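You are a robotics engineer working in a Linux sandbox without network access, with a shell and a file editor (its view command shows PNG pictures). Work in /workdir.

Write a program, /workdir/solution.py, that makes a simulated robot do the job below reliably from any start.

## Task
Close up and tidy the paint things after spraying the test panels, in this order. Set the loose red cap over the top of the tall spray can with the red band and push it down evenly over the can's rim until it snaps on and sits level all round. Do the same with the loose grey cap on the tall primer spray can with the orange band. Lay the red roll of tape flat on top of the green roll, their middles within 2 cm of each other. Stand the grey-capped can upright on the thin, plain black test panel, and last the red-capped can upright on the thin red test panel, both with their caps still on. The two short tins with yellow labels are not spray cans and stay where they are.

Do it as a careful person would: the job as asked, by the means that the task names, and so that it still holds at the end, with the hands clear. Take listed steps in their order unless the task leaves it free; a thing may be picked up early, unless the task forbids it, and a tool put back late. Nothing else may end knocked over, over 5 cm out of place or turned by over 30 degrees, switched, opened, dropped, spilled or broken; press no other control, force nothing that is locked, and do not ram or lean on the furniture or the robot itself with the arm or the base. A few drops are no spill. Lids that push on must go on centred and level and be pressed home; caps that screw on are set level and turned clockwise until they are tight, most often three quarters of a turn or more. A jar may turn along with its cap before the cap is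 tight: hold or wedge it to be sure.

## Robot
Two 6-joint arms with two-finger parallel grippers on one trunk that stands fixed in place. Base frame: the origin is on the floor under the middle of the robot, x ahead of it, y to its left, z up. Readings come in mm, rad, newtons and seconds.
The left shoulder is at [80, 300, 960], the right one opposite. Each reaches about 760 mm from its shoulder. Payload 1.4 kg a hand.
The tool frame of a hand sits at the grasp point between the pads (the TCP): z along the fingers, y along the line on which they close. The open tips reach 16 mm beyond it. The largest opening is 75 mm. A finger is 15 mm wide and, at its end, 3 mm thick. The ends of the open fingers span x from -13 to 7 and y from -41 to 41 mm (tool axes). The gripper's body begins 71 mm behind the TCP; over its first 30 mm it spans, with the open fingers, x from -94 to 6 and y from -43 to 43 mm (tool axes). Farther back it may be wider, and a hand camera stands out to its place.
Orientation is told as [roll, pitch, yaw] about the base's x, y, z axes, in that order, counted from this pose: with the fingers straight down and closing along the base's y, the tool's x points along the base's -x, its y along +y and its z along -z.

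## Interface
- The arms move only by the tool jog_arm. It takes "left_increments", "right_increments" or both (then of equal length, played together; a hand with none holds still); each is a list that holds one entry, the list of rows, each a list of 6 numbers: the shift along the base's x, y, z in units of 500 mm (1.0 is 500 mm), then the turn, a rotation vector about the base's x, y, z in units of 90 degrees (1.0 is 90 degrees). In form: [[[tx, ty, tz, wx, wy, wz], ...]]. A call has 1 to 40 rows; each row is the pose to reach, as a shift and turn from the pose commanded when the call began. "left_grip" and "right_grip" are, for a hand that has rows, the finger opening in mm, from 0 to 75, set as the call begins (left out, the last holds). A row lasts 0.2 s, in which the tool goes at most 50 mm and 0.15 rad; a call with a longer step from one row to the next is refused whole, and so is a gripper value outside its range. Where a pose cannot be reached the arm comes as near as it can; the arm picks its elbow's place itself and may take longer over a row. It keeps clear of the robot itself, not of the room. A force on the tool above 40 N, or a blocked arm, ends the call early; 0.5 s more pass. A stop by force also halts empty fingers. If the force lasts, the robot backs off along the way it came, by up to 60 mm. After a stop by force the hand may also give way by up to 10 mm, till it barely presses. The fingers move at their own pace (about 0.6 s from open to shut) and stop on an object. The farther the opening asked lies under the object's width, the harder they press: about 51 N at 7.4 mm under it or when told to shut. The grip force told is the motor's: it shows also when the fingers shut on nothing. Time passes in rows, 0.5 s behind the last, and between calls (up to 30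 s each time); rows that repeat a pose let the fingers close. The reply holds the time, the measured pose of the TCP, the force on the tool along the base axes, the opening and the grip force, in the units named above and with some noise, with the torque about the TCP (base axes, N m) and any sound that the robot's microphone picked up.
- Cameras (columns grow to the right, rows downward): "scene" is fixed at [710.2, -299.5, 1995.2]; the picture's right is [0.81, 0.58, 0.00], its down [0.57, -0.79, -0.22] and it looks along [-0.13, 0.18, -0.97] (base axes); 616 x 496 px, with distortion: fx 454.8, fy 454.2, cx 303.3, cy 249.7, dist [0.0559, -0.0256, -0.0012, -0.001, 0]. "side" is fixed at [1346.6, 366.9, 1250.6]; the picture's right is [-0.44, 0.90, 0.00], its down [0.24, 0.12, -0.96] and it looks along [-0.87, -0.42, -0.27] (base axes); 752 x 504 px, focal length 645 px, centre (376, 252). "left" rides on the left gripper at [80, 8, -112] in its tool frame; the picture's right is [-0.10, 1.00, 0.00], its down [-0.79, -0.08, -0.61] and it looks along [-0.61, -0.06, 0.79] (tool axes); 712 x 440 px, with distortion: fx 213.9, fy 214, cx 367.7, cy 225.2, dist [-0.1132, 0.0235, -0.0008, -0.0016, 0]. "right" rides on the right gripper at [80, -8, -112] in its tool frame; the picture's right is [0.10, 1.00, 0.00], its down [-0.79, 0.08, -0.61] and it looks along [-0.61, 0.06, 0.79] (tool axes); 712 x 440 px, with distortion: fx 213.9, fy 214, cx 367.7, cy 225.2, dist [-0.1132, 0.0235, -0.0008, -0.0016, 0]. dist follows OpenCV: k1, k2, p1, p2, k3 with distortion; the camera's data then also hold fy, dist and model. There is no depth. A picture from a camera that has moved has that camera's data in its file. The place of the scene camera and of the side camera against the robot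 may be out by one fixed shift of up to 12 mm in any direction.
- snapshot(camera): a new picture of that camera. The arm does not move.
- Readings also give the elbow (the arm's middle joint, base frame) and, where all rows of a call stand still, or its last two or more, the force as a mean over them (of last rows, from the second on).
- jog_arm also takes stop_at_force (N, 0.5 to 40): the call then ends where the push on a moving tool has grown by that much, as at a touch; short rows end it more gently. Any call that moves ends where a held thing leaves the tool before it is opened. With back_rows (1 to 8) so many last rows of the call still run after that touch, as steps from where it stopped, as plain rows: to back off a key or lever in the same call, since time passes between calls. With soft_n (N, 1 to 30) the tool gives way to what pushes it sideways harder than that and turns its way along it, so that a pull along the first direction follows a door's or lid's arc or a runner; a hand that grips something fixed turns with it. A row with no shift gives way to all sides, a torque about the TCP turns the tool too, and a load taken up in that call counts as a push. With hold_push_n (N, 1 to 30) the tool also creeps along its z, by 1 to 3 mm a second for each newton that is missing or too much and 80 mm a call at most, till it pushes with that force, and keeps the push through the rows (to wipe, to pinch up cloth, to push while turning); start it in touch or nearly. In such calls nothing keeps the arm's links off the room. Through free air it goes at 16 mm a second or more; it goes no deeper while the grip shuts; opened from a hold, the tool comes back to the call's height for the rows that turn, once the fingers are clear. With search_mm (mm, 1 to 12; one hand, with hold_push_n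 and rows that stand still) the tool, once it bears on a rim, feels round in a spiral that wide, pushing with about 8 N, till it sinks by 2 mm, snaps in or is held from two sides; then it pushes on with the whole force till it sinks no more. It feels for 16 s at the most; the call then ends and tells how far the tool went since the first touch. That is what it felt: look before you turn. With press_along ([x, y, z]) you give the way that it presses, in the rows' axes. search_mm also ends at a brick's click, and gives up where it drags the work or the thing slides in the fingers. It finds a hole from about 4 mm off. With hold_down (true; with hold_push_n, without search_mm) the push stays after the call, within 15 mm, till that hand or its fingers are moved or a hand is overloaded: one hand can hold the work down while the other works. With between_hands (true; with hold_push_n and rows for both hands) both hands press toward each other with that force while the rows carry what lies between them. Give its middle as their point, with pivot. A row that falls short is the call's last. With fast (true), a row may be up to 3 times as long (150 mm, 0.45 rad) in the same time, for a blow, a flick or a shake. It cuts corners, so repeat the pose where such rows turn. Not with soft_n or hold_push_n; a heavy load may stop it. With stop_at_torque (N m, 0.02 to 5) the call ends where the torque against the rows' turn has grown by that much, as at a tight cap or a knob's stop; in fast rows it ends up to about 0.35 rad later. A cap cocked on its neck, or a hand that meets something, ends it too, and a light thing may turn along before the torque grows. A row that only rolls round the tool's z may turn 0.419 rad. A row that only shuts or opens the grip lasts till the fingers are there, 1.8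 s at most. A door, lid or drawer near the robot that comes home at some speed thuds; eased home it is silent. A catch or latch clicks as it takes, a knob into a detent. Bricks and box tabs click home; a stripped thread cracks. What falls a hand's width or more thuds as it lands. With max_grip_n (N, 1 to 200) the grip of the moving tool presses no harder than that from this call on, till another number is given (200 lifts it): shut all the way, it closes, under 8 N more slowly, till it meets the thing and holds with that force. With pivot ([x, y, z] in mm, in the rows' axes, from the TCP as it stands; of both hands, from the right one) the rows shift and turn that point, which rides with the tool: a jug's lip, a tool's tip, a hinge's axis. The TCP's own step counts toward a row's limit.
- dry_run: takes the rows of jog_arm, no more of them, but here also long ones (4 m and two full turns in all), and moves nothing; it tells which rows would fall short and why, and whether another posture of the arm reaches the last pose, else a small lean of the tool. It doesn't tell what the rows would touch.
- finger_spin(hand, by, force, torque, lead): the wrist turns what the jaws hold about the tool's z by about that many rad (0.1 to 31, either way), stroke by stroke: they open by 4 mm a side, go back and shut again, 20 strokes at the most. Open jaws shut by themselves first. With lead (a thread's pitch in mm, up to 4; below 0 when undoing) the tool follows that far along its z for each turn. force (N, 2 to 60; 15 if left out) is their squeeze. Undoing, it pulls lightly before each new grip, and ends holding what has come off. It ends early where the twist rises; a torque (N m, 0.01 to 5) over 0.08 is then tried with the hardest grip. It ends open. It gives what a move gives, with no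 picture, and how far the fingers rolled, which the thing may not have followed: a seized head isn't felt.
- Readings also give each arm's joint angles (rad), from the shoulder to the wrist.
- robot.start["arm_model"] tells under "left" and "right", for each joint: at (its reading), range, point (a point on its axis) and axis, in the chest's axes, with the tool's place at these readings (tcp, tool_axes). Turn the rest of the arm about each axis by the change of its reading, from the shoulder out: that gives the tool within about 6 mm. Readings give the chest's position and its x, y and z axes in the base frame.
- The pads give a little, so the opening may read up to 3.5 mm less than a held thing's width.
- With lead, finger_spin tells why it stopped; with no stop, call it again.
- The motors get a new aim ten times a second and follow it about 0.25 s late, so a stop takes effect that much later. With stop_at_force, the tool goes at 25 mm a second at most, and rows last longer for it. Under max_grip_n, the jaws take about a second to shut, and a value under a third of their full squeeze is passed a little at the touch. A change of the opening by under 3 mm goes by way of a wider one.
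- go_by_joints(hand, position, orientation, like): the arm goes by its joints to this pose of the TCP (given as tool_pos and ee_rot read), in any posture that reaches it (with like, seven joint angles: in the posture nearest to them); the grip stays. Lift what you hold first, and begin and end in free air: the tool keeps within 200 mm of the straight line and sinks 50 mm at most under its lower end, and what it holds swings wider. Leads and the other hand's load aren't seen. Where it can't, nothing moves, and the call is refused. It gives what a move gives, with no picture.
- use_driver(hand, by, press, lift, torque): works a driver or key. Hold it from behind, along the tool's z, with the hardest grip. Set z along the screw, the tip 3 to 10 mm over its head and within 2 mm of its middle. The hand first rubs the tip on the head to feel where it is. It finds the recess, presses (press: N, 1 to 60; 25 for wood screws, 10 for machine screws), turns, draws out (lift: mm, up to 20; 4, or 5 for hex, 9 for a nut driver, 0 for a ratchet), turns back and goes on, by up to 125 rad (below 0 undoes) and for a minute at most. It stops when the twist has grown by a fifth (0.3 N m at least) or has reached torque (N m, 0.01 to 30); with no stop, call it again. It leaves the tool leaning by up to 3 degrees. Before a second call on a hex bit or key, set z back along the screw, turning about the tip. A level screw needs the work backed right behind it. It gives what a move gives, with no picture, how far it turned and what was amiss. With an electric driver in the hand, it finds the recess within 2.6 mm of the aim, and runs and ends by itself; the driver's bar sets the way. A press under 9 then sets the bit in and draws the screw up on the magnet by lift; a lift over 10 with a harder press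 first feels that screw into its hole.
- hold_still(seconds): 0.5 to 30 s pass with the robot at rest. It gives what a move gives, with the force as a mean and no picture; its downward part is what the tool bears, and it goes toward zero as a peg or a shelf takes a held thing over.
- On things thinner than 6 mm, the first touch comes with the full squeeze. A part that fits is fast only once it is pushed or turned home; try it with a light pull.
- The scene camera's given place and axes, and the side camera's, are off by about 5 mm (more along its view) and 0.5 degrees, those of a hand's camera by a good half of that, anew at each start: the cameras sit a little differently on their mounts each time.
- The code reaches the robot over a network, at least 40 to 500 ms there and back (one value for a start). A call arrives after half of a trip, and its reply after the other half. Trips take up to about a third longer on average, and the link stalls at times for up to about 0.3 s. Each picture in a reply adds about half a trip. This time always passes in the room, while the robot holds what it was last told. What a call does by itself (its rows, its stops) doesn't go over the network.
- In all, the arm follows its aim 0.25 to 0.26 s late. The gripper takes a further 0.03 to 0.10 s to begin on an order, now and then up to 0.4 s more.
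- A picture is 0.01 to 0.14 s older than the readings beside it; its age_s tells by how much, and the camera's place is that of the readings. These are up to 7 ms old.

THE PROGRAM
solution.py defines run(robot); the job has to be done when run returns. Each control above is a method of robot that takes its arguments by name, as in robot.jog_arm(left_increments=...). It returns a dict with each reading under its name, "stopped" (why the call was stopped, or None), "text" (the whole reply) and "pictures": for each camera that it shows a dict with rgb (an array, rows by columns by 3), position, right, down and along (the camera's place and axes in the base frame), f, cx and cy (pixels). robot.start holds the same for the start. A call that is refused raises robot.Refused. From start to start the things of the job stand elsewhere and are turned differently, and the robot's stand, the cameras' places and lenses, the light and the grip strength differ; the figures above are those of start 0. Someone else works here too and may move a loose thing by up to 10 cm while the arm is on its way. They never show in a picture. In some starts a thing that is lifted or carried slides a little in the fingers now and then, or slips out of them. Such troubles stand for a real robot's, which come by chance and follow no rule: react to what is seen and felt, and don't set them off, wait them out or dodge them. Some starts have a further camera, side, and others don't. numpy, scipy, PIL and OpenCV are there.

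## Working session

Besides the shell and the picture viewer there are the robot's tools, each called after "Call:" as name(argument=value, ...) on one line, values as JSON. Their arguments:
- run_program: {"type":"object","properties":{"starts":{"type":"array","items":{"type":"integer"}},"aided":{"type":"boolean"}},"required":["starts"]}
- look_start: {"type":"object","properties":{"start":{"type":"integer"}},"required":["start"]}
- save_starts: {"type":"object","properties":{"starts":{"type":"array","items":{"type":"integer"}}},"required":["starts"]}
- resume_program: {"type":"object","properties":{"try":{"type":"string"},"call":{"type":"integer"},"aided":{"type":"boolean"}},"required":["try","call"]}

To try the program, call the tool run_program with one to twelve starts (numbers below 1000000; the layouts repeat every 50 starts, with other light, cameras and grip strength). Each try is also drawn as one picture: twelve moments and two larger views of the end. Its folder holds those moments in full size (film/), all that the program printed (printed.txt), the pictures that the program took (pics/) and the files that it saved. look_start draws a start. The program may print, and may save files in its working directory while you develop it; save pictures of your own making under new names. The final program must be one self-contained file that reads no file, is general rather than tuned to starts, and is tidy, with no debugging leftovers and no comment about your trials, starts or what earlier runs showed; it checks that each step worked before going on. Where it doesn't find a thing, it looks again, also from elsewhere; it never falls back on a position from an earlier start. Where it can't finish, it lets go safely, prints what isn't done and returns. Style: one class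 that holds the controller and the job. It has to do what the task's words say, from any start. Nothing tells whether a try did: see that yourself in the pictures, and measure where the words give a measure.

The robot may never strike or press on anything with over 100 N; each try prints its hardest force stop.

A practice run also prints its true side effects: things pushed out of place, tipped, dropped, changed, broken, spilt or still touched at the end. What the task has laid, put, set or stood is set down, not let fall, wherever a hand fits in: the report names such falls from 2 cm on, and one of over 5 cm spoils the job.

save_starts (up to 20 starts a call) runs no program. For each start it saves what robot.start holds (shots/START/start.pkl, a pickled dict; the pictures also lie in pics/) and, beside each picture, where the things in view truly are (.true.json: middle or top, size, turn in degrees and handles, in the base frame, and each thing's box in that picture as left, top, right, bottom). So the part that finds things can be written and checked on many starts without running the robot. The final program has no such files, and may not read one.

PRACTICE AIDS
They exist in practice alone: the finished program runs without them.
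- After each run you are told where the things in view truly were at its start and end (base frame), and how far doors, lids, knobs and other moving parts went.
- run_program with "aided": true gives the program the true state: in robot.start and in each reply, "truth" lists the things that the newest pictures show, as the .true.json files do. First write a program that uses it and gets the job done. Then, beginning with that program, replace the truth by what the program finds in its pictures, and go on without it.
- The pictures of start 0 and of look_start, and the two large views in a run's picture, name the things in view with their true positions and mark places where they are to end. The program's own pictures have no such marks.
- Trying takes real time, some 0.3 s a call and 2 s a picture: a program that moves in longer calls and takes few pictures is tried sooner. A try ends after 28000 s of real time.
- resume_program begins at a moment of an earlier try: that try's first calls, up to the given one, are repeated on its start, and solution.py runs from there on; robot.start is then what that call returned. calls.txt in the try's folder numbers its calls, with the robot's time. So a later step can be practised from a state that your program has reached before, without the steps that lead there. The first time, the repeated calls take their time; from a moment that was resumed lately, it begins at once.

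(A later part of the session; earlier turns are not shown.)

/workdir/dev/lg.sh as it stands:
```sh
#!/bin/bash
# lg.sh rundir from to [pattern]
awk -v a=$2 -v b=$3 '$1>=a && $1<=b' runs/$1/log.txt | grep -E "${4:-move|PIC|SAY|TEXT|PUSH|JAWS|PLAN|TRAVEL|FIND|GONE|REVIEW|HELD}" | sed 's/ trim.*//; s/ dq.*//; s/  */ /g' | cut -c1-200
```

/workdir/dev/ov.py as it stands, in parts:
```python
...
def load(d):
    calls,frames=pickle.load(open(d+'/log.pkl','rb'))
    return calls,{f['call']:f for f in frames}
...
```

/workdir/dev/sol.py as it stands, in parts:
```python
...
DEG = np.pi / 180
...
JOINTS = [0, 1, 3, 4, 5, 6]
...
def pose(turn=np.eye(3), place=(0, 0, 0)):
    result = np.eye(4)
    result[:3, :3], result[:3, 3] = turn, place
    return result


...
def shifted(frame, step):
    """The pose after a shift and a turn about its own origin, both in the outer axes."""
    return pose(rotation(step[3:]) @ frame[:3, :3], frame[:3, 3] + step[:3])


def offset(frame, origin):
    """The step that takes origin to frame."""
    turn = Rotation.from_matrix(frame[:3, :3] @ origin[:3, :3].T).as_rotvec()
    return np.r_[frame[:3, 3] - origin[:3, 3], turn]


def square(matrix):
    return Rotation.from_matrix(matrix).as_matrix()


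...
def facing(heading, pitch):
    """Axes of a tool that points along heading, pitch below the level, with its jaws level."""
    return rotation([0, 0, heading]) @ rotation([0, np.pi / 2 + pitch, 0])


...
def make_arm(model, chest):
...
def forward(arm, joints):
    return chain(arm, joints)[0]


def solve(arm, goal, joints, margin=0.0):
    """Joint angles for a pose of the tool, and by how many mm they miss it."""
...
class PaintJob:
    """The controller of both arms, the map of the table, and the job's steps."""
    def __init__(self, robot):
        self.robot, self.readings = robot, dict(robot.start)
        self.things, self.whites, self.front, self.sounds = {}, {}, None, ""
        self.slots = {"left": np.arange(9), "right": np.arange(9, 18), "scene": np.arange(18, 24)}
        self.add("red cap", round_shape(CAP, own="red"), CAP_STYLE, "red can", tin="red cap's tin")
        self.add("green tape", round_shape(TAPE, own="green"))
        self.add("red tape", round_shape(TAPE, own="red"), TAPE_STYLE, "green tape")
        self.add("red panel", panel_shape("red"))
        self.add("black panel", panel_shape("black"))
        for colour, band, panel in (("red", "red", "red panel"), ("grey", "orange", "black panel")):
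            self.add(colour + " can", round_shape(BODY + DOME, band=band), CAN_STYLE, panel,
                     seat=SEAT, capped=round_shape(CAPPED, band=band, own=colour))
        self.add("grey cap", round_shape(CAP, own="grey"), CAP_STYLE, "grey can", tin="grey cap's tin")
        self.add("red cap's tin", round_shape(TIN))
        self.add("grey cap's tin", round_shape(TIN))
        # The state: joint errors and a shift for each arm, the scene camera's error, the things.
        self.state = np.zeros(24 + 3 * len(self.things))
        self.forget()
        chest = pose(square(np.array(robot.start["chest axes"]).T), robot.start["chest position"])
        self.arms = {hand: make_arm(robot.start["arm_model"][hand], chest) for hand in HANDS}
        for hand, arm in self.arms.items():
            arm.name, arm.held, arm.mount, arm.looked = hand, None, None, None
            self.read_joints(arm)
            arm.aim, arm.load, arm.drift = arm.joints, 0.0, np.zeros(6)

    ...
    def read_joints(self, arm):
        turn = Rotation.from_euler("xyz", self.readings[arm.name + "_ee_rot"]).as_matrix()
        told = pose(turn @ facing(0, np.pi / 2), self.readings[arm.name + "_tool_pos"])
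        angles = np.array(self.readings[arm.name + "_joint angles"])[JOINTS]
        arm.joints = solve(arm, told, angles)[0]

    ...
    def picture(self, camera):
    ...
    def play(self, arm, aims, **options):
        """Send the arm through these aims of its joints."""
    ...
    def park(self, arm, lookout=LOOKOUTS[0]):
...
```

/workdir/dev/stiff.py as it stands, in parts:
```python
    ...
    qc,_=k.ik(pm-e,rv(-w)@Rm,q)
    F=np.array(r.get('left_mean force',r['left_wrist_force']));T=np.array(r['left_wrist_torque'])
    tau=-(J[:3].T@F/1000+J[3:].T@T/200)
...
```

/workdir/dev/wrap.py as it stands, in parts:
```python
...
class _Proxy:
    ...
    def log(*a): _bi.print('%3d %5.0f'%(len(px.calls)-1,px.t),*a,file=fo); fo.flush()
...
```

```bash
cd /workdir && dev/lg.sh 015_start3 140 175 'move|HELD|JAWS|SAY|TEXT|PLAN'; python - <<'E'
import pickle
calls,fr=pickle.load(open('runs/015_start3/log.pkl','rb'))
for n in range(150,172):
    name,k,r=calls[n]
    if name=='snapshot':
        for o in r['truth']:
            if o['name']=='spray can': print(n,{a:b for a,b in o.items() if a in('centre','tilt','turn')},end=' | ')
        print()
    else: print(n,name,[ (h,r[h+'_tool_pos'],r[h+'_gripper_width'],r[h+'_grip_force'],r[h+'_wrist_force']) for h in('left','right') if h+'_increments' in k])
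print(calls[151][2]['truth'][0] if calls[151][0]=='snapshot' else calls[152][2]['truth'][0])
E
```

```text
140 333 PLAN red can 26.7 left pitch 18 heading -24 cpu 0.2
141 341 move r 1 [ 350. -260. 1090.] miss [-1.4 -2.1 -0.3] [-0. -0.3 -0.6]
142 346 move l 1 [389.1 155.1 984. ] miss [-1. 1.1 -5.4] [0.5 0.8 0.2]
145 352 move l 1 [466.2 120.6 959. ] miss [-3.1 -1.6 -0.5] [-0. 0.3 -0.4]
147 356 move l 1 [507.2 102.7 944. ] miss [ 2. 2.1 -0.8] [-0.2 -0. 0.1]
148 357 move l 1 [507.2 102.7 944. ] miss [ 1. -1. 0.6] [-0.1 -0.2 0.1]
150 360 move l 1 [539.1 89. 944. ] miss [-2.3 0.3 1.4] [-0.1 -0.1 -0.3]
151 362 JAWS 0 65.1 [537.1 89.9 945.2]
152 362 HELD red can e0.73 c0.50 s1.0 h0.6 grip [ 4.8 -0.2 6.9] [-54.6 0. -17.4] tilt [ 0.1 -0.1] err (array([ 1.8, 5.5, -0.1]), 0)
153 366 move l 1 [537.2 89.9 981.3] miss [ 9.3 -4.2 27.4] [-1.7 -4. -0.3]
154 366 HELD red can e0.51 c0.50 s3.2 h0.4 grip [ 7. -0.3 -8.8] [-55.6 -0.1 -13.7] tilt [-0.5 0. ] err (array([ 2.7, 6. , 65.4]), 0)
155 375 move l 2 [470.2 447. 989.2] miss [ 9.2 -9.4 20.3] [ 0.1 -4.5 -2.2]
160 378 SAY Setback: something on the table has been moved.
165 418 move l 1 [475.7 472.5 989.2] miss [ 7.2 1.5 19.7] [ 1.2 -4.6 -0.3]
170 422 SAY Setback: something on the table has been moved.
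175 459 move l 1 [485.9 498. 989.2] miss [ 6.5 1.3 18.9] [ 2. -4.2 -0.1]
150 jog_arm [('left', [529.5, 80.6, 956.7], 75.0, 0.0, [-4.8, 2.3, -0.4])]
151 jog_arm [('left', [529.8, 81.2, 956.5], 65.1, 55.5, [-4.9, 2.5, 0.1])]
152 {'centre': [540.0, 82.0, 939.0], 'tilt': 0} | 152 {'centre': [600.0, -342.0, 944.0], 'tilt': 0} | 
153 jog_arm [('left', [538.4, 77.1, 1019.4], 63.0, 55.3, [0.4, -0.5, -0.2])]
154 {'centre': [534.0, 84.0, 939.0], 'tilt': 0} | 154 {'centre': [600.0, -342.0, 944.0], 'tilt': 0} | 
155 jog_arm [('left', [478.5, 432.0, 1020.6], 63.0, 54.9, [-2.2, -4.2, 1.5])]
156 {'centre': [479.0, 424.0, 942.0], 'tilt': 5} | 156 {'centre': [600.0, -342.0, 944.0], 'tilt': 0} | 
157 hold_still []
158 {'centre': [479.0, 424.0, 942.0], 'tilt': 5} | 158 {'centre': [600.0, -342.0, 944.0], 'tilt': 0} | 
159 {'centre': [479.0, 424.0, 942.0], 'tilt': 5} | 159 {'centre': [600.0, -342.0, 944.0], 'tilt': 0} | 
160 {'centre': [479.0, 424.0, 942.0], 'tilt': 5} | 160 {'centre': [600.0, -342.0, 944.0], 'tilt': 0} | 
161 hold_still []
162 {'centre': [479.0, 426.0, 941.0], 'tilt': 4} | 162 {'centre': [600.0, -342.0, 944.0], 'tilt': 0} | 
163 {'centre': [479.0, 426.0, 941.0], 'tilt': 4} | 163 {'centre': [600.0, -342.0, 944.0], 'tilt': 0} | 
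164 {'centre': [479.0, 426.0, 941.0], 'tilt': 4} | 164 {'centre': [600.0, -342.0, 944.0], 'tilt': 0} | 
165 jog_arm [('left', [482.6, 468.2, 1020.2], 63.0, 54.6, [-4.0, -2.4, 6.7])]
166 {'centre': [484.0, 460.0, 941.0], 'tilt': 4} | 166 {'centre': [600.0, -342.0, 944.0], 'tilt': 0} | 
167 hold_still []
168 {'centre': [484.0, 460.0, 941.0], 'tilt': 4} | 168 {'centre': [600.0, -342.0, 944.0], 'tilt': 0} | 
169 {'centre': [484.0, 460.0, 941.0], 'tilt': 4} | 169 {'centre': [600.0, -342.0, 944.0], 'tilt': 0} | 
170 {'centre': [484.0, 460.0, 941.0], 'tilt': 4} | 170 {'centre': [600.0, -342.0, 944.0], 'tilt': 0} | 
171 hold_still []
{'name': 'spray can', 'centre': [540.0, 82.0, 939.0], 'size': [66.0, 66.0, 179.0], 'yaw': -179.0, 'tilt': 0, 'foot_top_z': [850.0, 1029.0]}
```

```bash
cd /workdir && cat > dev/t9.py <<'E'
import sys,pickle,numpy as np
sys.path.insert(0,'dev')
import sol as S
from scipy.spatial.transform import Rotation as R
np.set_printoptions(precision=3,suppress=True,linewidth=200)
d=sys.argv[1]; hand=sys.argv[2]; a,b=int(sys.argv[3]),int(sys.argv[4])
calls,fr=pickle.load(open(d+'/log.pkl','rb'))
st=calls[0][2]
chest=S.pose(S.square(np.array(st["chest axes"]).T),st["chest position"])
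arm=S.make_arm(st['arm_model'][hand],chest)
print(np.array(st['arm_model'][hand]['range']).T); print(arm.limits.T)
def told(r): return S.pose(R.from_euler('xyz',r[hand+'_ee_rot']).as_matrix()@S.facing(0,np.pi/2),r[hand+'_tool_pos'])
cmd=told(st); aim=S.solve(arm,cmd,np.array(st[hand+'_joint angles'])[S.JOINTS])[0]
for n,(name,k,r) in enumerate(calls):
    if name=='jog_arm' and hand+'_increments' in k:
        rows=np.array(k[hand+'_increments'][0])*np.repeat([500,np.pi/2],3)
        for row in rows: aim=S.solve(arm,S.shifted(cmd,row),aim)[0]
        cmd=S.shifted(cmd,rows[-1])
        if a<=n<=b:
            q=np.array(r[hand+'_joint angles'])
            print(n,'aim',aim,'q',q[S.JOINTS],'q2 %.3f'%q[2],'d',aim-q[S.JOINTS],'off',S.offset(cmd,told(r))[:3].round(),r['stopped'] and 'STOP', r[hand+'_wrist_force'],r[hand+'_wrist_torque'])
        if r['stopped']: cmd=told(r)
E
python dev/t9.py runs/015_start7 right 137 165
```

```text
[[-2.583 -1.536  0.     0.035 -1.536  0.035 -2.059]
 [ 3.019  2.059  0.     3.054  1.536  3.107  2.059]]
[[-2.583 -1.536  0.34  -1.536  0.035 -2.059]
 [ 3.019  2.059  3.054  1.536  3.107  2.059]]
137 aim [ 0.448  0.855  1.41  -0.494  1.53   0.016] q [ 0.452  0.841  1.417 -0.496  1.527  0.023] q2 0.000 d [-0.004  0.014 -0.007  0.002  0.003 -0.007] off [ 2. -2. -6.] None [-9.9, -5.2, 0.8] [0.09, -0.07, 0.01]
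138 aim [ 0.448  0.855  1.41  -0.494  1.53   0.016] q [ 0.452  0.843  1.414 -0.496  1.527  0.023] q2 0.000 d [-0.004  0.012 -0.004  0.002  0.003 -0.007] off [ 2. -2. -6.] None [-4.3, -1.7, 1.2] [-0.05, 0.08, -0.03]
140 aim [ 0.448  0.753  1.34  -0.471  1.53   0.017] q [ 0.45   0.808  1.372 -0.389  1.529  0.021] q2 0.000 d [-0.002 -0.055 -0.032 -0.082  0.001 -0.004] off [10.  3. 71.] None [-0.6, -0.4, -7.2] [0.05, -0.05, 0.0]
142 aim [-0.154  0.649  1.453 -0.517  1.531  0.032] q [-0.154  0.665  1.492 -0.435  1.529  0.028] q2 0.000 d [ 0.    -0.016 -0.039 -0.082  0.002  0.004] off [10. -2. 49.] None [-9.7, 0.8, -4.3] [-0.08, -0.07, -0.07]
143 aim [-0.153  0.775  1.257 -0.449  1.531  0.032] q [-0.152  0.791  1.293 -0.361  1.531  0.028] q2 0.000 d [-0.001 -0.016 -0.036 -0.088 -0.     0.004] off [ 9. -2. 49.] None [-10.7, 1.7, -3.9] [-0.02, -0.08, -0.02]
146 aim [-0.151  1.246  0.412 -0.048  1.531  0.018] q [-0.152  1.262  0.429  0.094  1.532  0.021] q2 0.000 d [ 0.001 -0.016 -0.017 -0.142 -0.001 -0.003] off [11. -0. 54.] None [-6.7, 0.6, -2.3] [0.03, 0.25, 0.02]
147 aim [-0.147  1.248  0.446 -0.095  1.53   0.024] q [-0.152  1.272  0.45   0.07   1.539  0.021] q2 0.000 d [ 0.005 -0.024 -0.004 -0.165 -0.009  0.003] off [12.  4. 58.] None [-11.4, 0.8, -1.3] [-0.01, 0.12, 0.13]
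148 aim [-0.145  1.227  0.429 -0.095  1.516  0.028] q [-0.154  1.269  0.452  0.068  1.531  0.019] q2 0.000 d [ 0.009 -0.042 -0.023 -0.163 -0.015  0.009] off [11.  7. 80.] None [-7.0, 0.4, -3.1] [-0.06, 0.13, 0.01]
149 aim [-0.143  1.227  0.419 -0.095  1.516  0.033] q [-0.154  1.269  0.461  0.138  1.536  0.019] q2 0.000 d [ 0.011 -0.042 -0.042 -0.233 -0.02   0.014] off [ 19.   9. 104.] STOP [-6.6, 1.2, -1.5] [-0.02, 0.13, -0.04]
154 aim [-0.146  0.782  1.245 -0.41   1.52   0.01 ] q [-0.148  0.852  1.222 -0.36   1.513  0.016] q2 0.000 d [ 0.002 -0.07   0.023 -0.05   0.007 -0.006] off [-3.  1. 48.] None [10.0, -1.2, -4.7] [0.02, 0.12, -0.04]
157 aim [-0.144  1.221  0.414  0.04   1.537  0.009] q [-0.147  1.283  0.314  0.188  1.527  0.012] q2 0.000 d [ 0.003 -0.062  0.1   -0.148  0.01  -0.003] off [ 6. -1. 30.] None [-1.9, -1.1, 1.2] [0.11, 0.57, 0.11]
158 aim [-0.146  1.229  0.433 -0.053  1.53   0.016] q [-0.15   1.279  0.344  0.145  1.529  0.01 ] q2 0.000 d [ 0.004 -0.05   0.089 -0.198  0.001  0.006] off [ 9.  1. 41.] None [-11.5, 1.7, -2.0] [0.02, 0.19, 0.02]
159 aim [-0.143  1.237  0.432 -0.053  1.521  0.023] q [-0.15   1.299  0.367  0.23   1.532  0.01 ] q2 0.000 d [ 0.007 -0.062  0.065 -0.283 -0.011  0.013] off [21.  5. 78.] STOP [1.5, 0.4, -2.2] [0.0, 0.09, -0.02]
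164 aim [-0.14   0.797  1.21  -0.386  1.537  0.011] q [-0.143  0.869  1.155 -0.356  1.531  0.01 ] q2 0.000 d [ 0.003 -0.072  0.055 -0.03   0.006  0.001] off [-9.  2. 29.] None [4.3, -0.9, -4.7] [-0.01, 0.09, 0.01]
```

```bash
cd /workdir && cat > dev/e8.py <<'E'

def run(robot):
    np.set_printoptions(precision=3,suppress=True,linewidth=200)
    j=PaintJob(robot); arm=j.arms['right']
    j.park(arm)
    q0=np.array([-0.153,0.62,1.257,-0.449,1.531,0.03])
    j.play(arm,[q0])
    def rows(aims):
        o=forward(arm,arm.aim); return [[(offset(forward(arm,a),o)/np.repeat([500,90*DEG],3)).tolist() for a in aims]]
    for tp in (0.0,0.35):
      for el in (1.0,0.8,0.7,0.6,0.55,0.5,0.45,0.41,0.36,0.5,0.7,1.0):
        sh=1.12+(0.412-el)*0.56
        q=np.array([-0.151,sh,el,1.57+tp-sh-el,1.531,0.018])
        t=robot.dry_run(right_increments=rows([q]))['text']
        try: j.play(arm,[q,q,q])
        except Setback as e: print(e)
        print(el,forward(arm,q)[:3,3].round(),'d',q-arm.joints,'raw',np.array(j.readings['right_joint angles'])[JOINTS]-arm.joints,[l for l in t.split('\n') if not l.startswith(('left','right_','right ','chest','t:'))])
E
cat dev/sol.py dev/e8.py > solution.py
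```

```text
(no output)
```

Call:
run_program(starts=[7], aided=true)

```text
start 7: the program ran to its end; ended at 57 s after 50 calls; force stops 0; side effects: none; picture: runs/016_start7/film.png
truly, at the start (base frame, mm): spray can middle [690.0, 140.0, 939.0], turned 167.0 degrees; spray can middle [659.0, 7.0, 939.0], turned -179.0 degrees; insulating tape middle [591.0, -395.0, 859.0], turned 113.0 degrees; insulating tape middle [583.0, -253.0, 859.0], turned -101.0 degrees; paint test panel middle [705.0, -383.0, 852.0], turned -116.0 degrees; paint test panel middle [663.0, 400.0, 852.0], turned 60.0 degrees; small wax polish tin middle [670.0, 250.0, 886.0], turned -90.0 degrees; lid middle [670.0, 250.0, 948.0], turned -90.0 degrees; small wax polish tin middle [670.0, -170.0, 886.0], turned -90.0 degrees; lid middle [670.0, -170.0, 948.0], turned -90.0 degrees; calibration tile middle [770.0, 440.0, 854.0], turned -88.0 degrees
truly, at the end (base frame, mm): spray can middle [690.0, 140.0, 939.0], turned 167.0 degrees; spray can middle [659.0, 7.0, 939.0], turned -179.0 degrees; insulating tape middle [591.0, -395.0, 859.0], turned 113.0 degrees; insulating tape middle [583.0, -253.0, 859.0], turned -101.0 degrees; paint test panel middle [705.0, -383.0, 852.0], turned -116.0 degrees; paint test panel middle [663.0, 400.0, 852.0], turned 60.0 degrees; yellow backing plate middle [876.0, -296.0, 985.0], turned to 0.0 degrees (shut 0.0, open 360.0); rotary polisher middle [879.0, -289.0, 1076.0], turned -121.0 degrees; orange polishing pad middle [876.0, -296.0, 969.0], turned -90.0 degrees; battery pack middle [874.0, -295.0, 1172.0], turned -121.0 degrees; lid middle [670.0, -170.0, 948.0], turned -90.0 degrees; small wax polish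 tin middle [670.0, -170.0, 886.0], turned -90.0 degrees; small wax polish tin middle [670.0, 250.0, 886.0], turned -90.0 degrees; lid middle [670.0, 250.0, 948.0], turned -90.0 degrees; calibration tile middle [770.0, 440.0, 854.0], turned -88.0 degrees; tin lid middle [795.0, -760.0, 877.0], turned -115.0 degrees
truly, parts that move: yellow backing plate turns from 0 (shut) to 360 (open) degrees: 0 at the start, 0 to 0 on the way, 0 at the end
.     0.    -0.001] ['every row is in reach']
0.41 [ 793. -404. 1101.] d [-0.001 -0.005  0.032 -0.021 -0.002 -0.004] raw [ 0.     0.001 -0.003  0.001 -0.001 -0.001] ['every row is in reach']
0.36 [ 795. -404. 1099.] d [ 0.     0.002  0.019 -0.012  0.    -0.002] raw [ 0.001  0.01  -0.018  0.007  0.001  0.001] ['every row is in reach']
0.5 [ 790. -403. 1103.] d [-0.001 -0.028  0.017 -0.016 -0.001 -0.003] raw [ 0.     0.002 -0.003  0.002 -0.    -0.   ] ['every row is in reach']
0.7 [ 779. -402. 1106.] d [-0.001 -0.018  0.005 -0.007 -0.002 -0.004] raw [ 0.     0.    -0.     0.    -0.001 -0.001] ['every row is in reach']
1.0 [ 753. -398. 1107.] d [-0.002 -0.019  0.005 -0.006 -0.002 -0.004] raw [-0.001  0.    -0.002  0.001 -0.001 -0.001] ['every row is in reach']
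1.0 [ 724. -393. 1027.] d [-0.001 -0.01  -0.015  0.021 -0.001  0.   ] raw [ 0.     0.001 -0.004  0.005 -0.     0.001] ['every row is in reach']
0.8 [ 742. -396. 1027.] d [-0.001  0.012 -0.009  0.007 -0.003 -0.001] raw [ 0.    -0.001 -0.001  0.    -0.002 -0.002] ['every row is in reach']
0.7 [ 749. -397. 1027.] d [ 0.     0.018 -0.014  0.01  -0.    -0.   ] raw [ 0.001  0.001 -0.004  0.002  0.001 -0.001] ['every row is in reach']
0.6 [ 755. -398. 1025.] d [-0.001  0.017 -0.016  0.011 -0.001 -0.   ] raw [ 0.     0.002 -0.003  0.001 -0.    -0.001] ['every row is in reach']
0.55 [ 758. -399. 1024.] d [-0.     0.015 -0.014  0.013 -0.001 -0.   ] raw [ 0.001  0.002 -0.005  0.004 -0.    -0.001] ['every row is in reach']
0.5 [ 760. -399. 1023.] d [ 0.     0.016 -0.017  0.014 -0.    -0.   ] raw [ 0.001  0.004 -0.007  0.005  0.001 -0.001] ['every row is in reach']
0.45 [ 763. -399. 1022.] d [-0.     0.007  0.004  0.003 -0.001 -0.   ] raw [ 0.001  0.001 -0.003  0.002  0.    -0.001] ['every row is in reach']
0.41 [ 764. -400. 1021.] d [-0.     0.011 -0.002  0.004 -0.001 -0.   ] raw [ 0.001  0.002 -0.004  0.002  0.    -0.001] ['every row is in reach']
0.36 [ 765. -400. 1020.] d [-0.     0.032 -0.044  0.026 -0.001 -0.   ] raw [ 0.001  0.006 -0.013  0.008  0.    -0.001] ['every row is in reach']
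0.5 [ 760. -399. 1023.] d [-0.     0.001 -0.045  0.021 -0.003 -0.   ] raw [ 0.001  0.005 -0.013  0.009 -0.002 -0.001] ['every row is in reach']
0.7 [ 749. -397. 1027.] d [-0.001 -0.015  0.    -0.004 -0.003 -0.   ] raw [-0.     0.002 -0.002  0.    -0.002  0.001] ['every row is in reach']
1.0 [ 724. -393. 1027.] d [-0.001 -0.018  0.007 -0.006 -0.004 -0.001] raw [ 0.    -0.    -0.    -0.001 -0.003 -0.002] ['every row is in reach']
```

```bash
cd /workdir && head -9 runs/016_start7/printed.txt | cut -c1-150; sed -n 140,152p runs/015_start7/calls.txt | cut -c1-120; cat > dev/e8.py <<'E'

def run(robot):
    np.set_printoptions(precision=3,suppress=True,linewidth=200)
    def go(row,n=3):
        row=(np.array(row)/np.repeat([500,90],3))
        print(row*np.repeat([500,90],3), robot.dry_run(right_increments=[[row.tolist()]])['text'][-300:])
        r=robot.jog_arm(right_increments=[[(row*(k+1)/n).tolist() for k in range(n)]])
        print('   ',r['right_tool_pos'],r['right_ee_rot'],r['right_joint angles'],r['right_wrist_force'],r['right_wrist_torque'],r['stopped'])
    go([0]*6)
    for k in range(6): go([-2,0,0,0,0,0])
    for k in range(3): go([-8,0,0,0,0,0])
E
cat dev/sol.py dev/e8.py > solution.py
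```

```text
1.0 [ 753. -398. 1107.] d [-0.001  0.012 -0.003 -0.003 -0.001 -0.004] raw [ 0.    -0.    -0.001  0.    -0.     0.001] ['every row is in reach']
0.8 [ 771. -401. 1107.] d [-0.     0.017 -0.011  0.002 -0.001 -0.004] raw [ 0.001  0.002 -0.005  0.001 -0.     0.001] ['every row is in reach']
0.7 [ 779. -402. 1106.] d [-0.001  0.012 -0.002 -0.003 -0.002 -0.004] raw [ 0.     0.002 -0.002  0.    -0.001  0.001] ['every row is in reach']
0.6 [ 785. -403. 1105.] d [-0.     0.008  0.005 -0.006  0.001 -0.004] raw [ 0.001  0.002 -0.007  0.004  0.002  0.001] ['every row is in reach']
0.55 [ 787. -403. 1104.] d [-0.     0.01   0.004 -0.006 -0.    -0.003] raw [ 0.001 -0.001  0.002 -0.     0.001  0.002] ['every row is in reach']
0.5 [ 790. -403. 1103.] d [-0.     0.004  0.016 -0.013  0.001 -0.004] raw [ 0.001  0.001 -0.004  0.004  0.002  0.001] ['every row is in reach']
0.45 [ 792. -404. 1102.] d [-0.001 -0.001  0.025 -0.016 -0.001 -0.004] raw [ 0.    -0.002  0.003 -0.     0.    -0.001] ['every row is in reach']
0.41 [ 793. -404. 1101.] d [-0.001 -0.005  0.032 -0.021 -0.002 -0.004] raw [ 0.     0.001 -0.003  0.001 -0.001 -0.001] ['every row is in reach']
0.36 [ 795. -404. 1099.] d [ 0.     0.002  0.019 -0.012  0.    -0.002] raw [ 0.001  0.01  -0.018  0.007  0.001  0.001] ['every row is in reach']
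140 313.3 s jog_arm
141 313.6 s snapshot
142 329.2 s jog_arm
143 330.7 s jog_arm
144 331.0 s snapshot
145 332.2 s snapshot
146 336.9 s jog_arm
147 338.3 s jog_arm
148 339.7 s jog_arm
149 341.6 s jog_arm
150 343.9 s hold_still
151 344.1 s snapshot
152 344.6 s snapshot
```

Call:
resume_program(try="015_start7", call=146, aided=true)

```text
start 7: the program ran to its end; ended at 350 s after 20 calls; force stops 0; side effects: spray paint is still touched; picture: runs/017_start7/film.png
truly, at the start (base frame, mm): spray can middle [690.0, 140.0, 939.0], turned 167.0 degrees; spray can middle [659.0, 7.0, 939.0], turned -179.0 degrees; insulating tape middle [591.0, -395.0, 859.0], turned 113.0 degrees; insulating tape middle [583.0, -253.0, 859.0], turned -101.0 degrees; paint test panel middle [705.0, -383.0, 852.0], turned -116.0 degrees; paint test panel middle [663.0, 400.0, 852.0], turned 60.0 degrees; small wax polish tin middle [670.0, 250.0, 886.0], turned -90.0 degrees; lid middle [670.0, 250.0, 948.0], turned -90.0 degrees; small wax polish tin middle [670.0, -170.0, 886.0], turned -90.0 degrees; lid middle [670.0, -170.0, 948.0], turned -90.0 degrees; calibration tile middle [770.0, 440.0, 854.0], turned -88.0 degrees
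truly, at the end (base frame, mm): spray can middle [690.0, 140.0, 939.0], turned 167.0 degrees; spray can middle [766.0, -401.0, 955.0], turned 144.0 degrees; insulating tape middle [583.0, -253.0, 878.0], turned 129.0 degrees; insulating tape middle [583.0, -253.0, 859.0], turned -101.0 degrees; paint test panel middle [802.0, -399.0, 852.0], turned -115.0 degrees; paint test panel middle [663.0, 400.0, 852.0], turned 60.0 degrees; lid middle [769.0, -402.0, 1039.0], turned -110.0 degrees; orange polishing pad middle [876.0, -296.0, 969.0], turned -90.0 degrees; yellow backing plate middle [876.0, -296.0, 985.0], turned to 0.0 degrees (shut 0.0, open 360.0); rotary polisher middle [879.0, -289.0, 1076.0], turned -121.0 degrees; small wax polish tin middle [670.0, -170.0, 886.0], turned -90.0 degrees; battery pack middle [874.0, -295.0, 1172.0], turned -121.0 degrees; lid middle [690.0, 140.0, 1023.0], turned -94.0 degrees; tin lid middle [795.0, -760.0, 877.0], turned -115.0 degrees; small wax polish tin middle [670.0, 250.0, 886.0], turned -90.0 degrees; compound tin middle [795.0, -760.0, 865.0], turned -115.0 degrees
truly, parts that move: read button slides from 0 (shut) to 3 (open) mm: -0 at the start, -0 to -0 on the way, -0 at the end; clear button slides from 0 (shut) to 3 (open) mm: -0 at the start, -0 to -0 on the way, -0 at the end; yellow backing plate turns from 0 (shut) to 360 (open) degrees: 0 at the start, 0 to 0 on the way, 0 at the end
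[0. 0. 0. 0. 0. 0.] every row is in reach
    [798.8, -405.0, 976.9] [0.14, -1.353, -0.255] [-0.152, 1.246, 0.0, 0.457, 0.084, 1.532, 0.023] [-9.5, 1.1, -1.6] [0.09, 0.3, 0.03] None
[-2.  0.  0.  0.  0.  0.] every row is in reach
    [798.5, -406.5, 973.3] [0.136, -1.36, -0.251] [-0.154, 1.23, 0.0, 0.51, 0.042, 1.532, 0.021] [6.5, -1.6, -0.9] [0.06, 0.25, 0.08] None
[-2.  0.  0.  0.  0.  0.] every row is in reach
    [798.6, -406.4, 969.2] [0.133, -1.359, -0.25] [-0.154, 1.225, 0.0, 0.532, 0.021, 1.534, 0.021] [1.2, -1.0, -2.8] [0.05, 0.21, 0.01] None
[-2.  0.  0.  0.  0.  0.] every row is in reach
    [797.8, -406.4, 961.7] [0.133, -1.361, -0.251] [-0.154, 1.21, 0.0, 0.597, -0.028, 1.534, 0.021] [8.1, -1.5, -4.0] [0.02, 0.09, -0.05] None
[-2.  0.  0.  0.  0.  0.] every row is in reach
    [796.7, -406.7, 958.6] [0.133, -1.359, -0.251] [-0.154, 1.204, 0.0, 0.62, -0.045, 1.534, 0.021] [8.2, -1.9, -5.1] [0.05, 0.11, 0.01] None
[-2.  0.  0.  0.  0.  0.] every row is in reach
    [794.0, -406.8, 954.4] [0.129, -1.353, -0.248] [-0.154, 1.183, 0.0, 0.67, -0.068, 1.534, 0.021] [10.6, -1.4, -4.9] [-0.01, 0.1, -0.03] None
[-2.  0.  0.  0.  0.  0.] every row is in reach
    [790.9, -406.3, 954.8] [0.129, -1.353, -0.248] [-0.154, 1.155, 0.0, 0.723, -0.093, 1.534, 0.021] [11.8, -2.2, -5.5] [0.02, 0.13, -0.03] None
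[-8.  0.  0.  0.  0.  0.] every row is in reach
    [783.2, -406.2, 956.6] [0.131, -1.356, -0.252] [-0.155, 1.098, 0.0, 0.833, -0.145, 1.532, 0.021] [18.1, -2.4, -4.7] [-0.01, 0.15, -0.07] None
[-8.  0.  0.  0.  0.  0.] every row is in reach
    [775.1, -405.0, 956.2] [0.131, -1.354, -0.251] [-0.155, 1.045, 0.0, 0.932, -0.192, 1.532, 0.021] [9.8, -1.4, -4.8] [0.06, 0.13, -0.03] None
[-8.  0.  0.  0.  0.  0.] every row is in reach
    [767.7, -404.3, 957.4] [0.134, -1.358, -0.253] [-0.157, 1.004, 0.0, 1.011, -0.232, 1.529, 0.021] [17.2, -1.8, -5.3] [0.04, 0.17, -0.02] None
```

```bash
cd /workdir && cat > dev/e8.py <<'E'

def run(robot):
    np.set_printoptions(precision=3,suppress=True,linewidth=200)
    cmd=np.array(robot.start['right_tool_pos'])+[11,0,54.]
    def go(row,n=3):
        nonlocal cmd
        cmd=cmd+row[:3]
        row=(np.array(row)/np.repeat([500,90],3))
        r=robot.jog_arm(right_increments=[[(row*(k+1)/n).tolist() for k in range(n)]])
        print(row*np.repeat([500,90],3),'off',(cmd-r['right_tool_pos']).round(),r['right_tool_pos'],r['right_ee_rot'][1],r['right_joint angles'][3],r['t'],r['stopped'])
        return r['stopped']
    go([-20,0,0,0,0,0])
    for k in range(5): go([0,0,8,0,0,0])
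    for k in range(3): go([0,0,1,0,0,0])
    go([0,0,0,0,0,0],10)
    go([0,0,40,0,0,0],3)
    go([0,0,-60,0,0,0],6)
    for k in range(8):
        if go([3,0,2,0,0,0]): return
    for k in range(12):
        if go([0,0,5,0,0,0]): return
E
cat dev/sol.py dev/e8.py > solution.py
```

```text
(no output)
```

Call:
resume_program(try="015_start7", call=146, aided=true)

```text
start 7: the program ran to its end; ended at 379 s after 32 calls; force stops 0; side effects: spray paint is still touched; picture: runs/018_start7/film.png
truly, at the start (base frame, mm): spray can middle [690.0, 140.0, 939.0], turned 167.0 degrees; spray can middle [659.0, 7.0, 939.0], turned -179.0 degrees; insulating tape middle [591.0, -395.0, 859.0], turned 113.0 degrees; insulating tape middle [583.0, -253.0, 859.0], turned -101.0 degrees; paint test panel middle [705.0, -383.0, 852.0], turned -116.0 degrees; paint test panel middle [663.0, 400.0, 852.0], turned 60.0 degrees; small wax polish tin middle [670.0, 250.0, 886.0], turned -90.0 degrees; lid middle [670.0, 250.0, 948.0], turned -90.0 degrees; small wax polish tin middle [670.0, -170.0, 886.0], turned -90.0 degrees; lid middle [670.0, -170.0, 948.0], turned -90.0 degrees; calibration tile middle [770.0, 440.0, 854.0], turned -88.0 degrees
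truly, at the end (base frame, mm): spray can middle [690.0, 140.0, 939.0], turned 167.0 degrees; spray can middle [790.0, -404.0, 1014.0], turned 145.0 degrees; insulating tape middle [583.0, -253.0, 878.0], turned 129.0 degrees; insulating tape middle [583.0, -253.0, 859.0], turned -101.0 degrees; paint test panel middle [802.0, -399.0, 852.0], turned -115.0 degrees; paint test panel middle [663.0, 400.0, 852.0], turned 60.0 degrees; lid middle [792.0, -404.0, 1098.0], turned -109.0 degrees; yellow backing plate middle [876.0, -296.0, 985.0], turned to 0.0 degrees (shut 0.0, open 360.0); rotary polisher middle [879.0, -289.0, 1076.0], turned -121.0 degrees; orange polishing pad middle [876.0, -296.0, 969.0], turned -90.0 degrees; battery pack middle [874.0, -295.0, 1172.0], turned -121.0 degrees; small wax polish tin middle [670.0, -170.0, 886.0], turned -90.0 degrees; lid middle [690.0, 140.0, 1023.0], turned -94.0 degrees; small wax polish tin middle [670.0, 250.0, 886.0], turned -90.0 degrees; tin lid middle [795.0, -760.0, 877.0], turned -115.0 degrees; compound tin middle [795.0, -760.0, 865.0], turned -115.0 degrees
truly, parts that move: yellow backing plate turns from 0 (shut) to 360 (open) degrees: 0 at the start, 0 to 0 on the way, 0 at the end

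[0. 0. 8. 0. 0. 0.] off [ 5.  1. 78.] [784.8, -405.7, 977.9] -1.36 0.757 338.9 None
[0. 0. 8. 0. 0. 0.] off [ 4.  0. 73.] [786.0, -405.3, 990.6] -1.365 0.702 340.4 None
[0. 0. 8. 0. 0. 0.] off [ 4.  1. 75.] [785.8, -406.0, 996.7] -1.363 0.675 341.7 None
[0. 0. 1. 0. 0. 0.] off [ 4.  1. 75.] [785.9, -406.0, 998.1] -1.363 0.67 343.1 None
[0. 0. 1. 0. 0. 0.] off [ 4.  1. 73.] [785.9, -406.2, 1001.3] -1.365 0.654 344.4 None
[0. 0. 1. 0. 0. 0.] off [ 4.  1. 73.] [785.8, -406.1, 1001.7] -1.365 0.656 345.8 None
[0. 0. 0. 0. 0. 0.] off [ 4.  1. 73.] [785.9, -405.7, 1001.9] -1.365 0.656 348.6 None
[ 0.  0. 40.  0.  0.  0.] off [ 5.  0. 53.] [784.3, -405.6, 1062.0] -1.411 0.351 349.9 None
[  0.   0. -60.   0.   0.   0.] off [ 8.  0. 80.] [781.6, -405.1, 975.0] -1.363 0.817 351.9 None
[3. 0. 2. 0. 0. 0.] off [ 9.  0. 72.] [784.1, -405.2, 985.1] -1.377 0.78 353.3 None
[3. 0. 2. 0. 0. 0.] off [ 8.  0. 61.] [787.5, -405.4, 998.2] -1.395 0.719 354.6 None
[3. 0. 2. 0. 0. 0.] off [ 8.  0. 61.] [790.7, -405.6, 999.8] -1.391 0.648 356.0 None
[3. 0. 2. 0. 0. 0.] off [ 7.  1. 61.] [794.3, -406.3, 1002.0] -1.393 0.567 357.4 None
[3. 0. 2. 0. 0. 0.] off [ 8.  1. 62.] [797.2, -406.5, 1002.8] -1.387 0.457 358.7 None
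[3. 0. 2. 0. 0. 0.] off [10.  1. 64.] [797.7, -406.1, 1003.0] -1.379 0.384 360.1 None
[3. 0. 2. 0. 0. 0.] off [13.  1. 66.] [797.8, -405.7, 1002.7] -1.377 0.374 361.3 None
[3. 0. 2. 0. 0. 0.] off [16.  1. 68.] [797.8, -405.7, 1002.8] -1.377 0.374 362.6 None
[0. 0. 5. 0. 0. 0.] off [16.  1. 72.] [797.3, -406.0, 1003.5] -1.372 0.34 364.0 None
[0. 0. 5. 0. 0. 0.] off [16.  1. 78.] [797.3, -406.0, 1003.3] -1.372 0.34 365.0 None
[0. 0. 5. 0. 0. 0.] off [17.  1. 83.] [797.1, -406.3, 1002.7] -1.37 0.34 366.3 None
[0. 0. 5. 0. 0. 0.] off [17.  1. 87.] [796.8, -406.0, 1003.9] -1.37 0.337 367.9 None
[0. 0. 5. 0. 0. 0.] off [17.  1. 95.] [796.5, -406.0, 1001.3] -1.365 0.356 369.3 None
[0. 0. 5. 0. 0. 0.] off [18.  1. 83.] [795.3, -405.8, 1018.4] -1.384 0.332 370.7 None
[0. 0. 5. 0. 0. 0.] off [20.  0. 82.] [793.3, -405.4, 1024.1] -1.382 0.316 372.2 None
[0. 0. 5. 0. 0. 0.] off [20.  0. 88.] [793.6, -405.1, 1023.3] -1.38 0.309 373.6 None
[0. 0. 5. 0. 0. 0.] off [23. -0. 86.] [791.0, -405.0, 1029.9] -1.38 0.333 375.0 None
[0. 0. 5. 0. 0. 0.] off [23. -1. 89.] [790.5, -404.3, 1032.1] -1.38 0.319 376.2 None
[0. 0. 5. 0. 0. 0.] off [ 24.  -1. 104.] [790.0, -404.2, 1021.5] -1.358 0.346 377.5 None
[0. 0. 5. 0. 0. 0.] off [ 24.  -0. 109.] [790.1, -404.6, 1022.0] -1.359 0.339 378.7 None
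```

```bash
cd /workdir && cut -c1-150 runs/018_start7/printed.txt | head -14
```

```text
[-20.   0.   0.   0.   0.   0.] off [ 8.  0. 81.] [782.2, -405.6, 951.0] -1.347 0.843 334.8 None
[0. 0. 8. 0. 0. 0.] off [ 6.  1. 79.] [783.6, -405.8, 961.2] -1.36 0.822 336.2 None
[0. 0. 8. 0. 0. 0.] off [ 6.  0. 78.] [784.1, -405.6, 969.8] -1.36 0.792 337.5 None
[0. 0. 8. 0. 0. 0.] off [ 5.  1. 78.] [784.8, -405.7, 977.9] -1.36 0.757 338.9 None
[0. 0. 8. 0. 0. 0.] off [ 4.  0. 73.] [786.0, -405.3, 990.6] -1.365 0.702 340.4 None
[0. 0. 8. 0. 0. 0.] off [ 4.  1. 75.] [785.8, -406.0, 996.7] -1.363 0.675 341.7 None
[0. 0. 1. 0. 0. 0.] off [ 4.  1. 75.] [785.9, -406.0, 998.1] -1.363 0.67 343.1 None
[0. 0. 1. 0. 0. 0.] off [ 4.  1. 73.] [785.9, -406.2, 1001.3] -1.365 0.654 344.4 None
[0. 0. 1. 0. 0. 0.] off [ 4.  1. 73.] [785.8, -406.1, 1001.7] -1.365 0.656 345.8 None
[0. 0. 0. 0. 0. 0.] off [ 4.  1. 73.] [785.9, -405.7, 1001.9] -1.365 0.656 348.6 None
[ 0.  0. 40.  0.  0.  0.] off [ 5.  0. 53.] [784.3, -405.6, 1062.0] -1.411 0.351 349.9 None
[  0.   0. -60.   0.   0.   0.] off [ 8.  0. 80.] [781.6, -405.1, 975.0] -1.363 0.817 351.9 None
[3. 0. 2. 0. 0. 0.] off [ 9.  0. 72.] [784.1, -405.2, 985.1] -1.377 0.78 353.3 None
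[3. 0. 2. 0. 0. 0.] off [ 8.  0. 61.] [787.5, -405.4, 998.2] -1.395 0.719 354.6 None
```

```bash
cd /workdir && cat > dev/held.py <<'E'
"""collect held views from logs -> dev/held.pkl"""
import sys,pickle,glob,re,numpy as np
sys.path.insert(0,'dev')
import sol as S, ov
def collect(d):
    calls,frames=ov.load(d)
    held={}
    for l in open(d+'/log.txt'):
        m=re.match(r'\s*(\d+)\s+\d+\s+HELD (\w+ \w+) e',l)
        if m: held[int(m[1])]=(m[2],l)
    class R: start=calls[0][2]
    r=R(); j=S.PaintJob(r); out=[]; grasp=0
    for n,(name,k,rep) in enumerate(calls):
        if n==0: continue
        if name!='snapshot':
            j.readings.update(rep)
            for a in j.arms.values(): j.read_joints(a)
            if k.get('left_grip')==0 or k.get('right_grip')==0: grasp=n
            continue
        c=k['camera']
        if c=='scene' or not (n in held or j.arms[c].mount is None): continue
        r.snapshot=lambda camera:{'pictures':{camera:ov.pic(calls,n)}}
        v=j.picture(c)
        if n in held:
            f=frames[n]['fits']
            out.append(dict(d=d,n=n,grasp=grasp,name=held[n][0],line=held[n][1],pic=rep['pictures'][c],white=j.whites[c],hand=v.hand,mount=j.arms[c].mount,frame=f[0][2],h=f[0][1],others=[x for x in f[1:] if 'panel' not in x[0]]))
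    return out
if __name__=='__main__':
    out=[]
    for d in sys.argv[1:]:
        try: out+=collect(d)
        except Exception as e: print(d,repr(e))
    pickle.dump(out,open('dev/held.pkl','wb')); print(len(out))
E
OMP_NUM_THREADS=1 python dev/held.py runs/012* runs/014* runs/015*; for d in runs/012* runs/014* runs/015*; do echo -n "$d: "; awk '/JAWS 0/{f=1} /HELD/&&f{f=0; s=$0; sub(/.*tilt/,"",s); sub(/err.*/,"",s); printf "%s%s", $5,s}' $d/log.txt | sed 's/  */ /g' | cut -c1-170; echo; done
```

```text
runs/014_start1 ValueError('too many values to unpack (expected 2)')
runs/014_start6 ValueError('too many values to unpack (expected 2)')
433
runs/012_start0: cap [-0. -0.3] cap [-0.9 -0.3] tape [-0.4 0.1] can [0.3 0. ] can [ 0.4 -0.1] 

runs/012_start1: cap [-0.3 0.1] cap [-0.3 -0.1] can [0.4 0.2] can [0.2 0. ] 

runs/012_start3: cap [-0.6 0.2] cap [1.3 0. ] tape [-0. 0.2] can [0.3 0.1] 

runs/012_start4: cap [0.1 0.1] cap [-0. -0.3] tape [ 0. -0.1] can [0.2 0.1] can [-0.1 -0. ] 

runs/012_start5: cap [-0.9 -0.4] cap [ 0.1 -0.1] tape [-0. -0.] can [ 0.4 -0.1] can [ 0.3 -0.2] 

runs/012_start6: cap [-0.1 0. ] cap [-0.9 -0.5] tape [-0.2 0.1] can [0.4 0.1] can [ 0.1 -0.1] 

runs/012_start7: 
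runs/012_start8: cap [-0.4 0.1] cap [-0.4 -0.1] tape [-0.1 0.1] can [0.4 0.1] can [0.6 0. ] 

runs/014_start1: 
runs/014_start6: 
runs/015_start1: cap [-0.7 0.2] cap [-0.1 -0.2] tape [-0.1 0.1] can [0.5 0. ] can [ 0.2 -0.1] 

runs/015_start10: cap [-0.2 0.1] cap [-0.3 -0. ] tape [-0.1 0.1] can [0.2 0. ] can [0.3 0. ] 

runs/015_start11: cap [ 0.4 -0.3] cap [-5. -1.] tape [-0.1 0.1] can [0.2 0.2] can [ 0.2 -0. ] 

runs/015_start3: cap [-0.6 0.3] cap [-0.1 -0.2] tape [-0.1 0.3] can [0.4 0. ] can [ 0.1 -0.1] 

runs/015_start7: cap [-0.3 -0. ] cap [0.4 0.1] tape [-0.2 0.2] can [0.2 0.2] 

runs/015_start9: cap [-0.6 0.1] cap [-0.3 -0.4] tape [-0. 0.1] can [0.5 0.1] can [0.2 0. ] 
awk: fatal: cannot open file `runs/014_start1/log.txt' for reading: No such file or directory
awk: fatal: cannot open file `runs/014_start6/log.txt' for reading: No such file or directory
```

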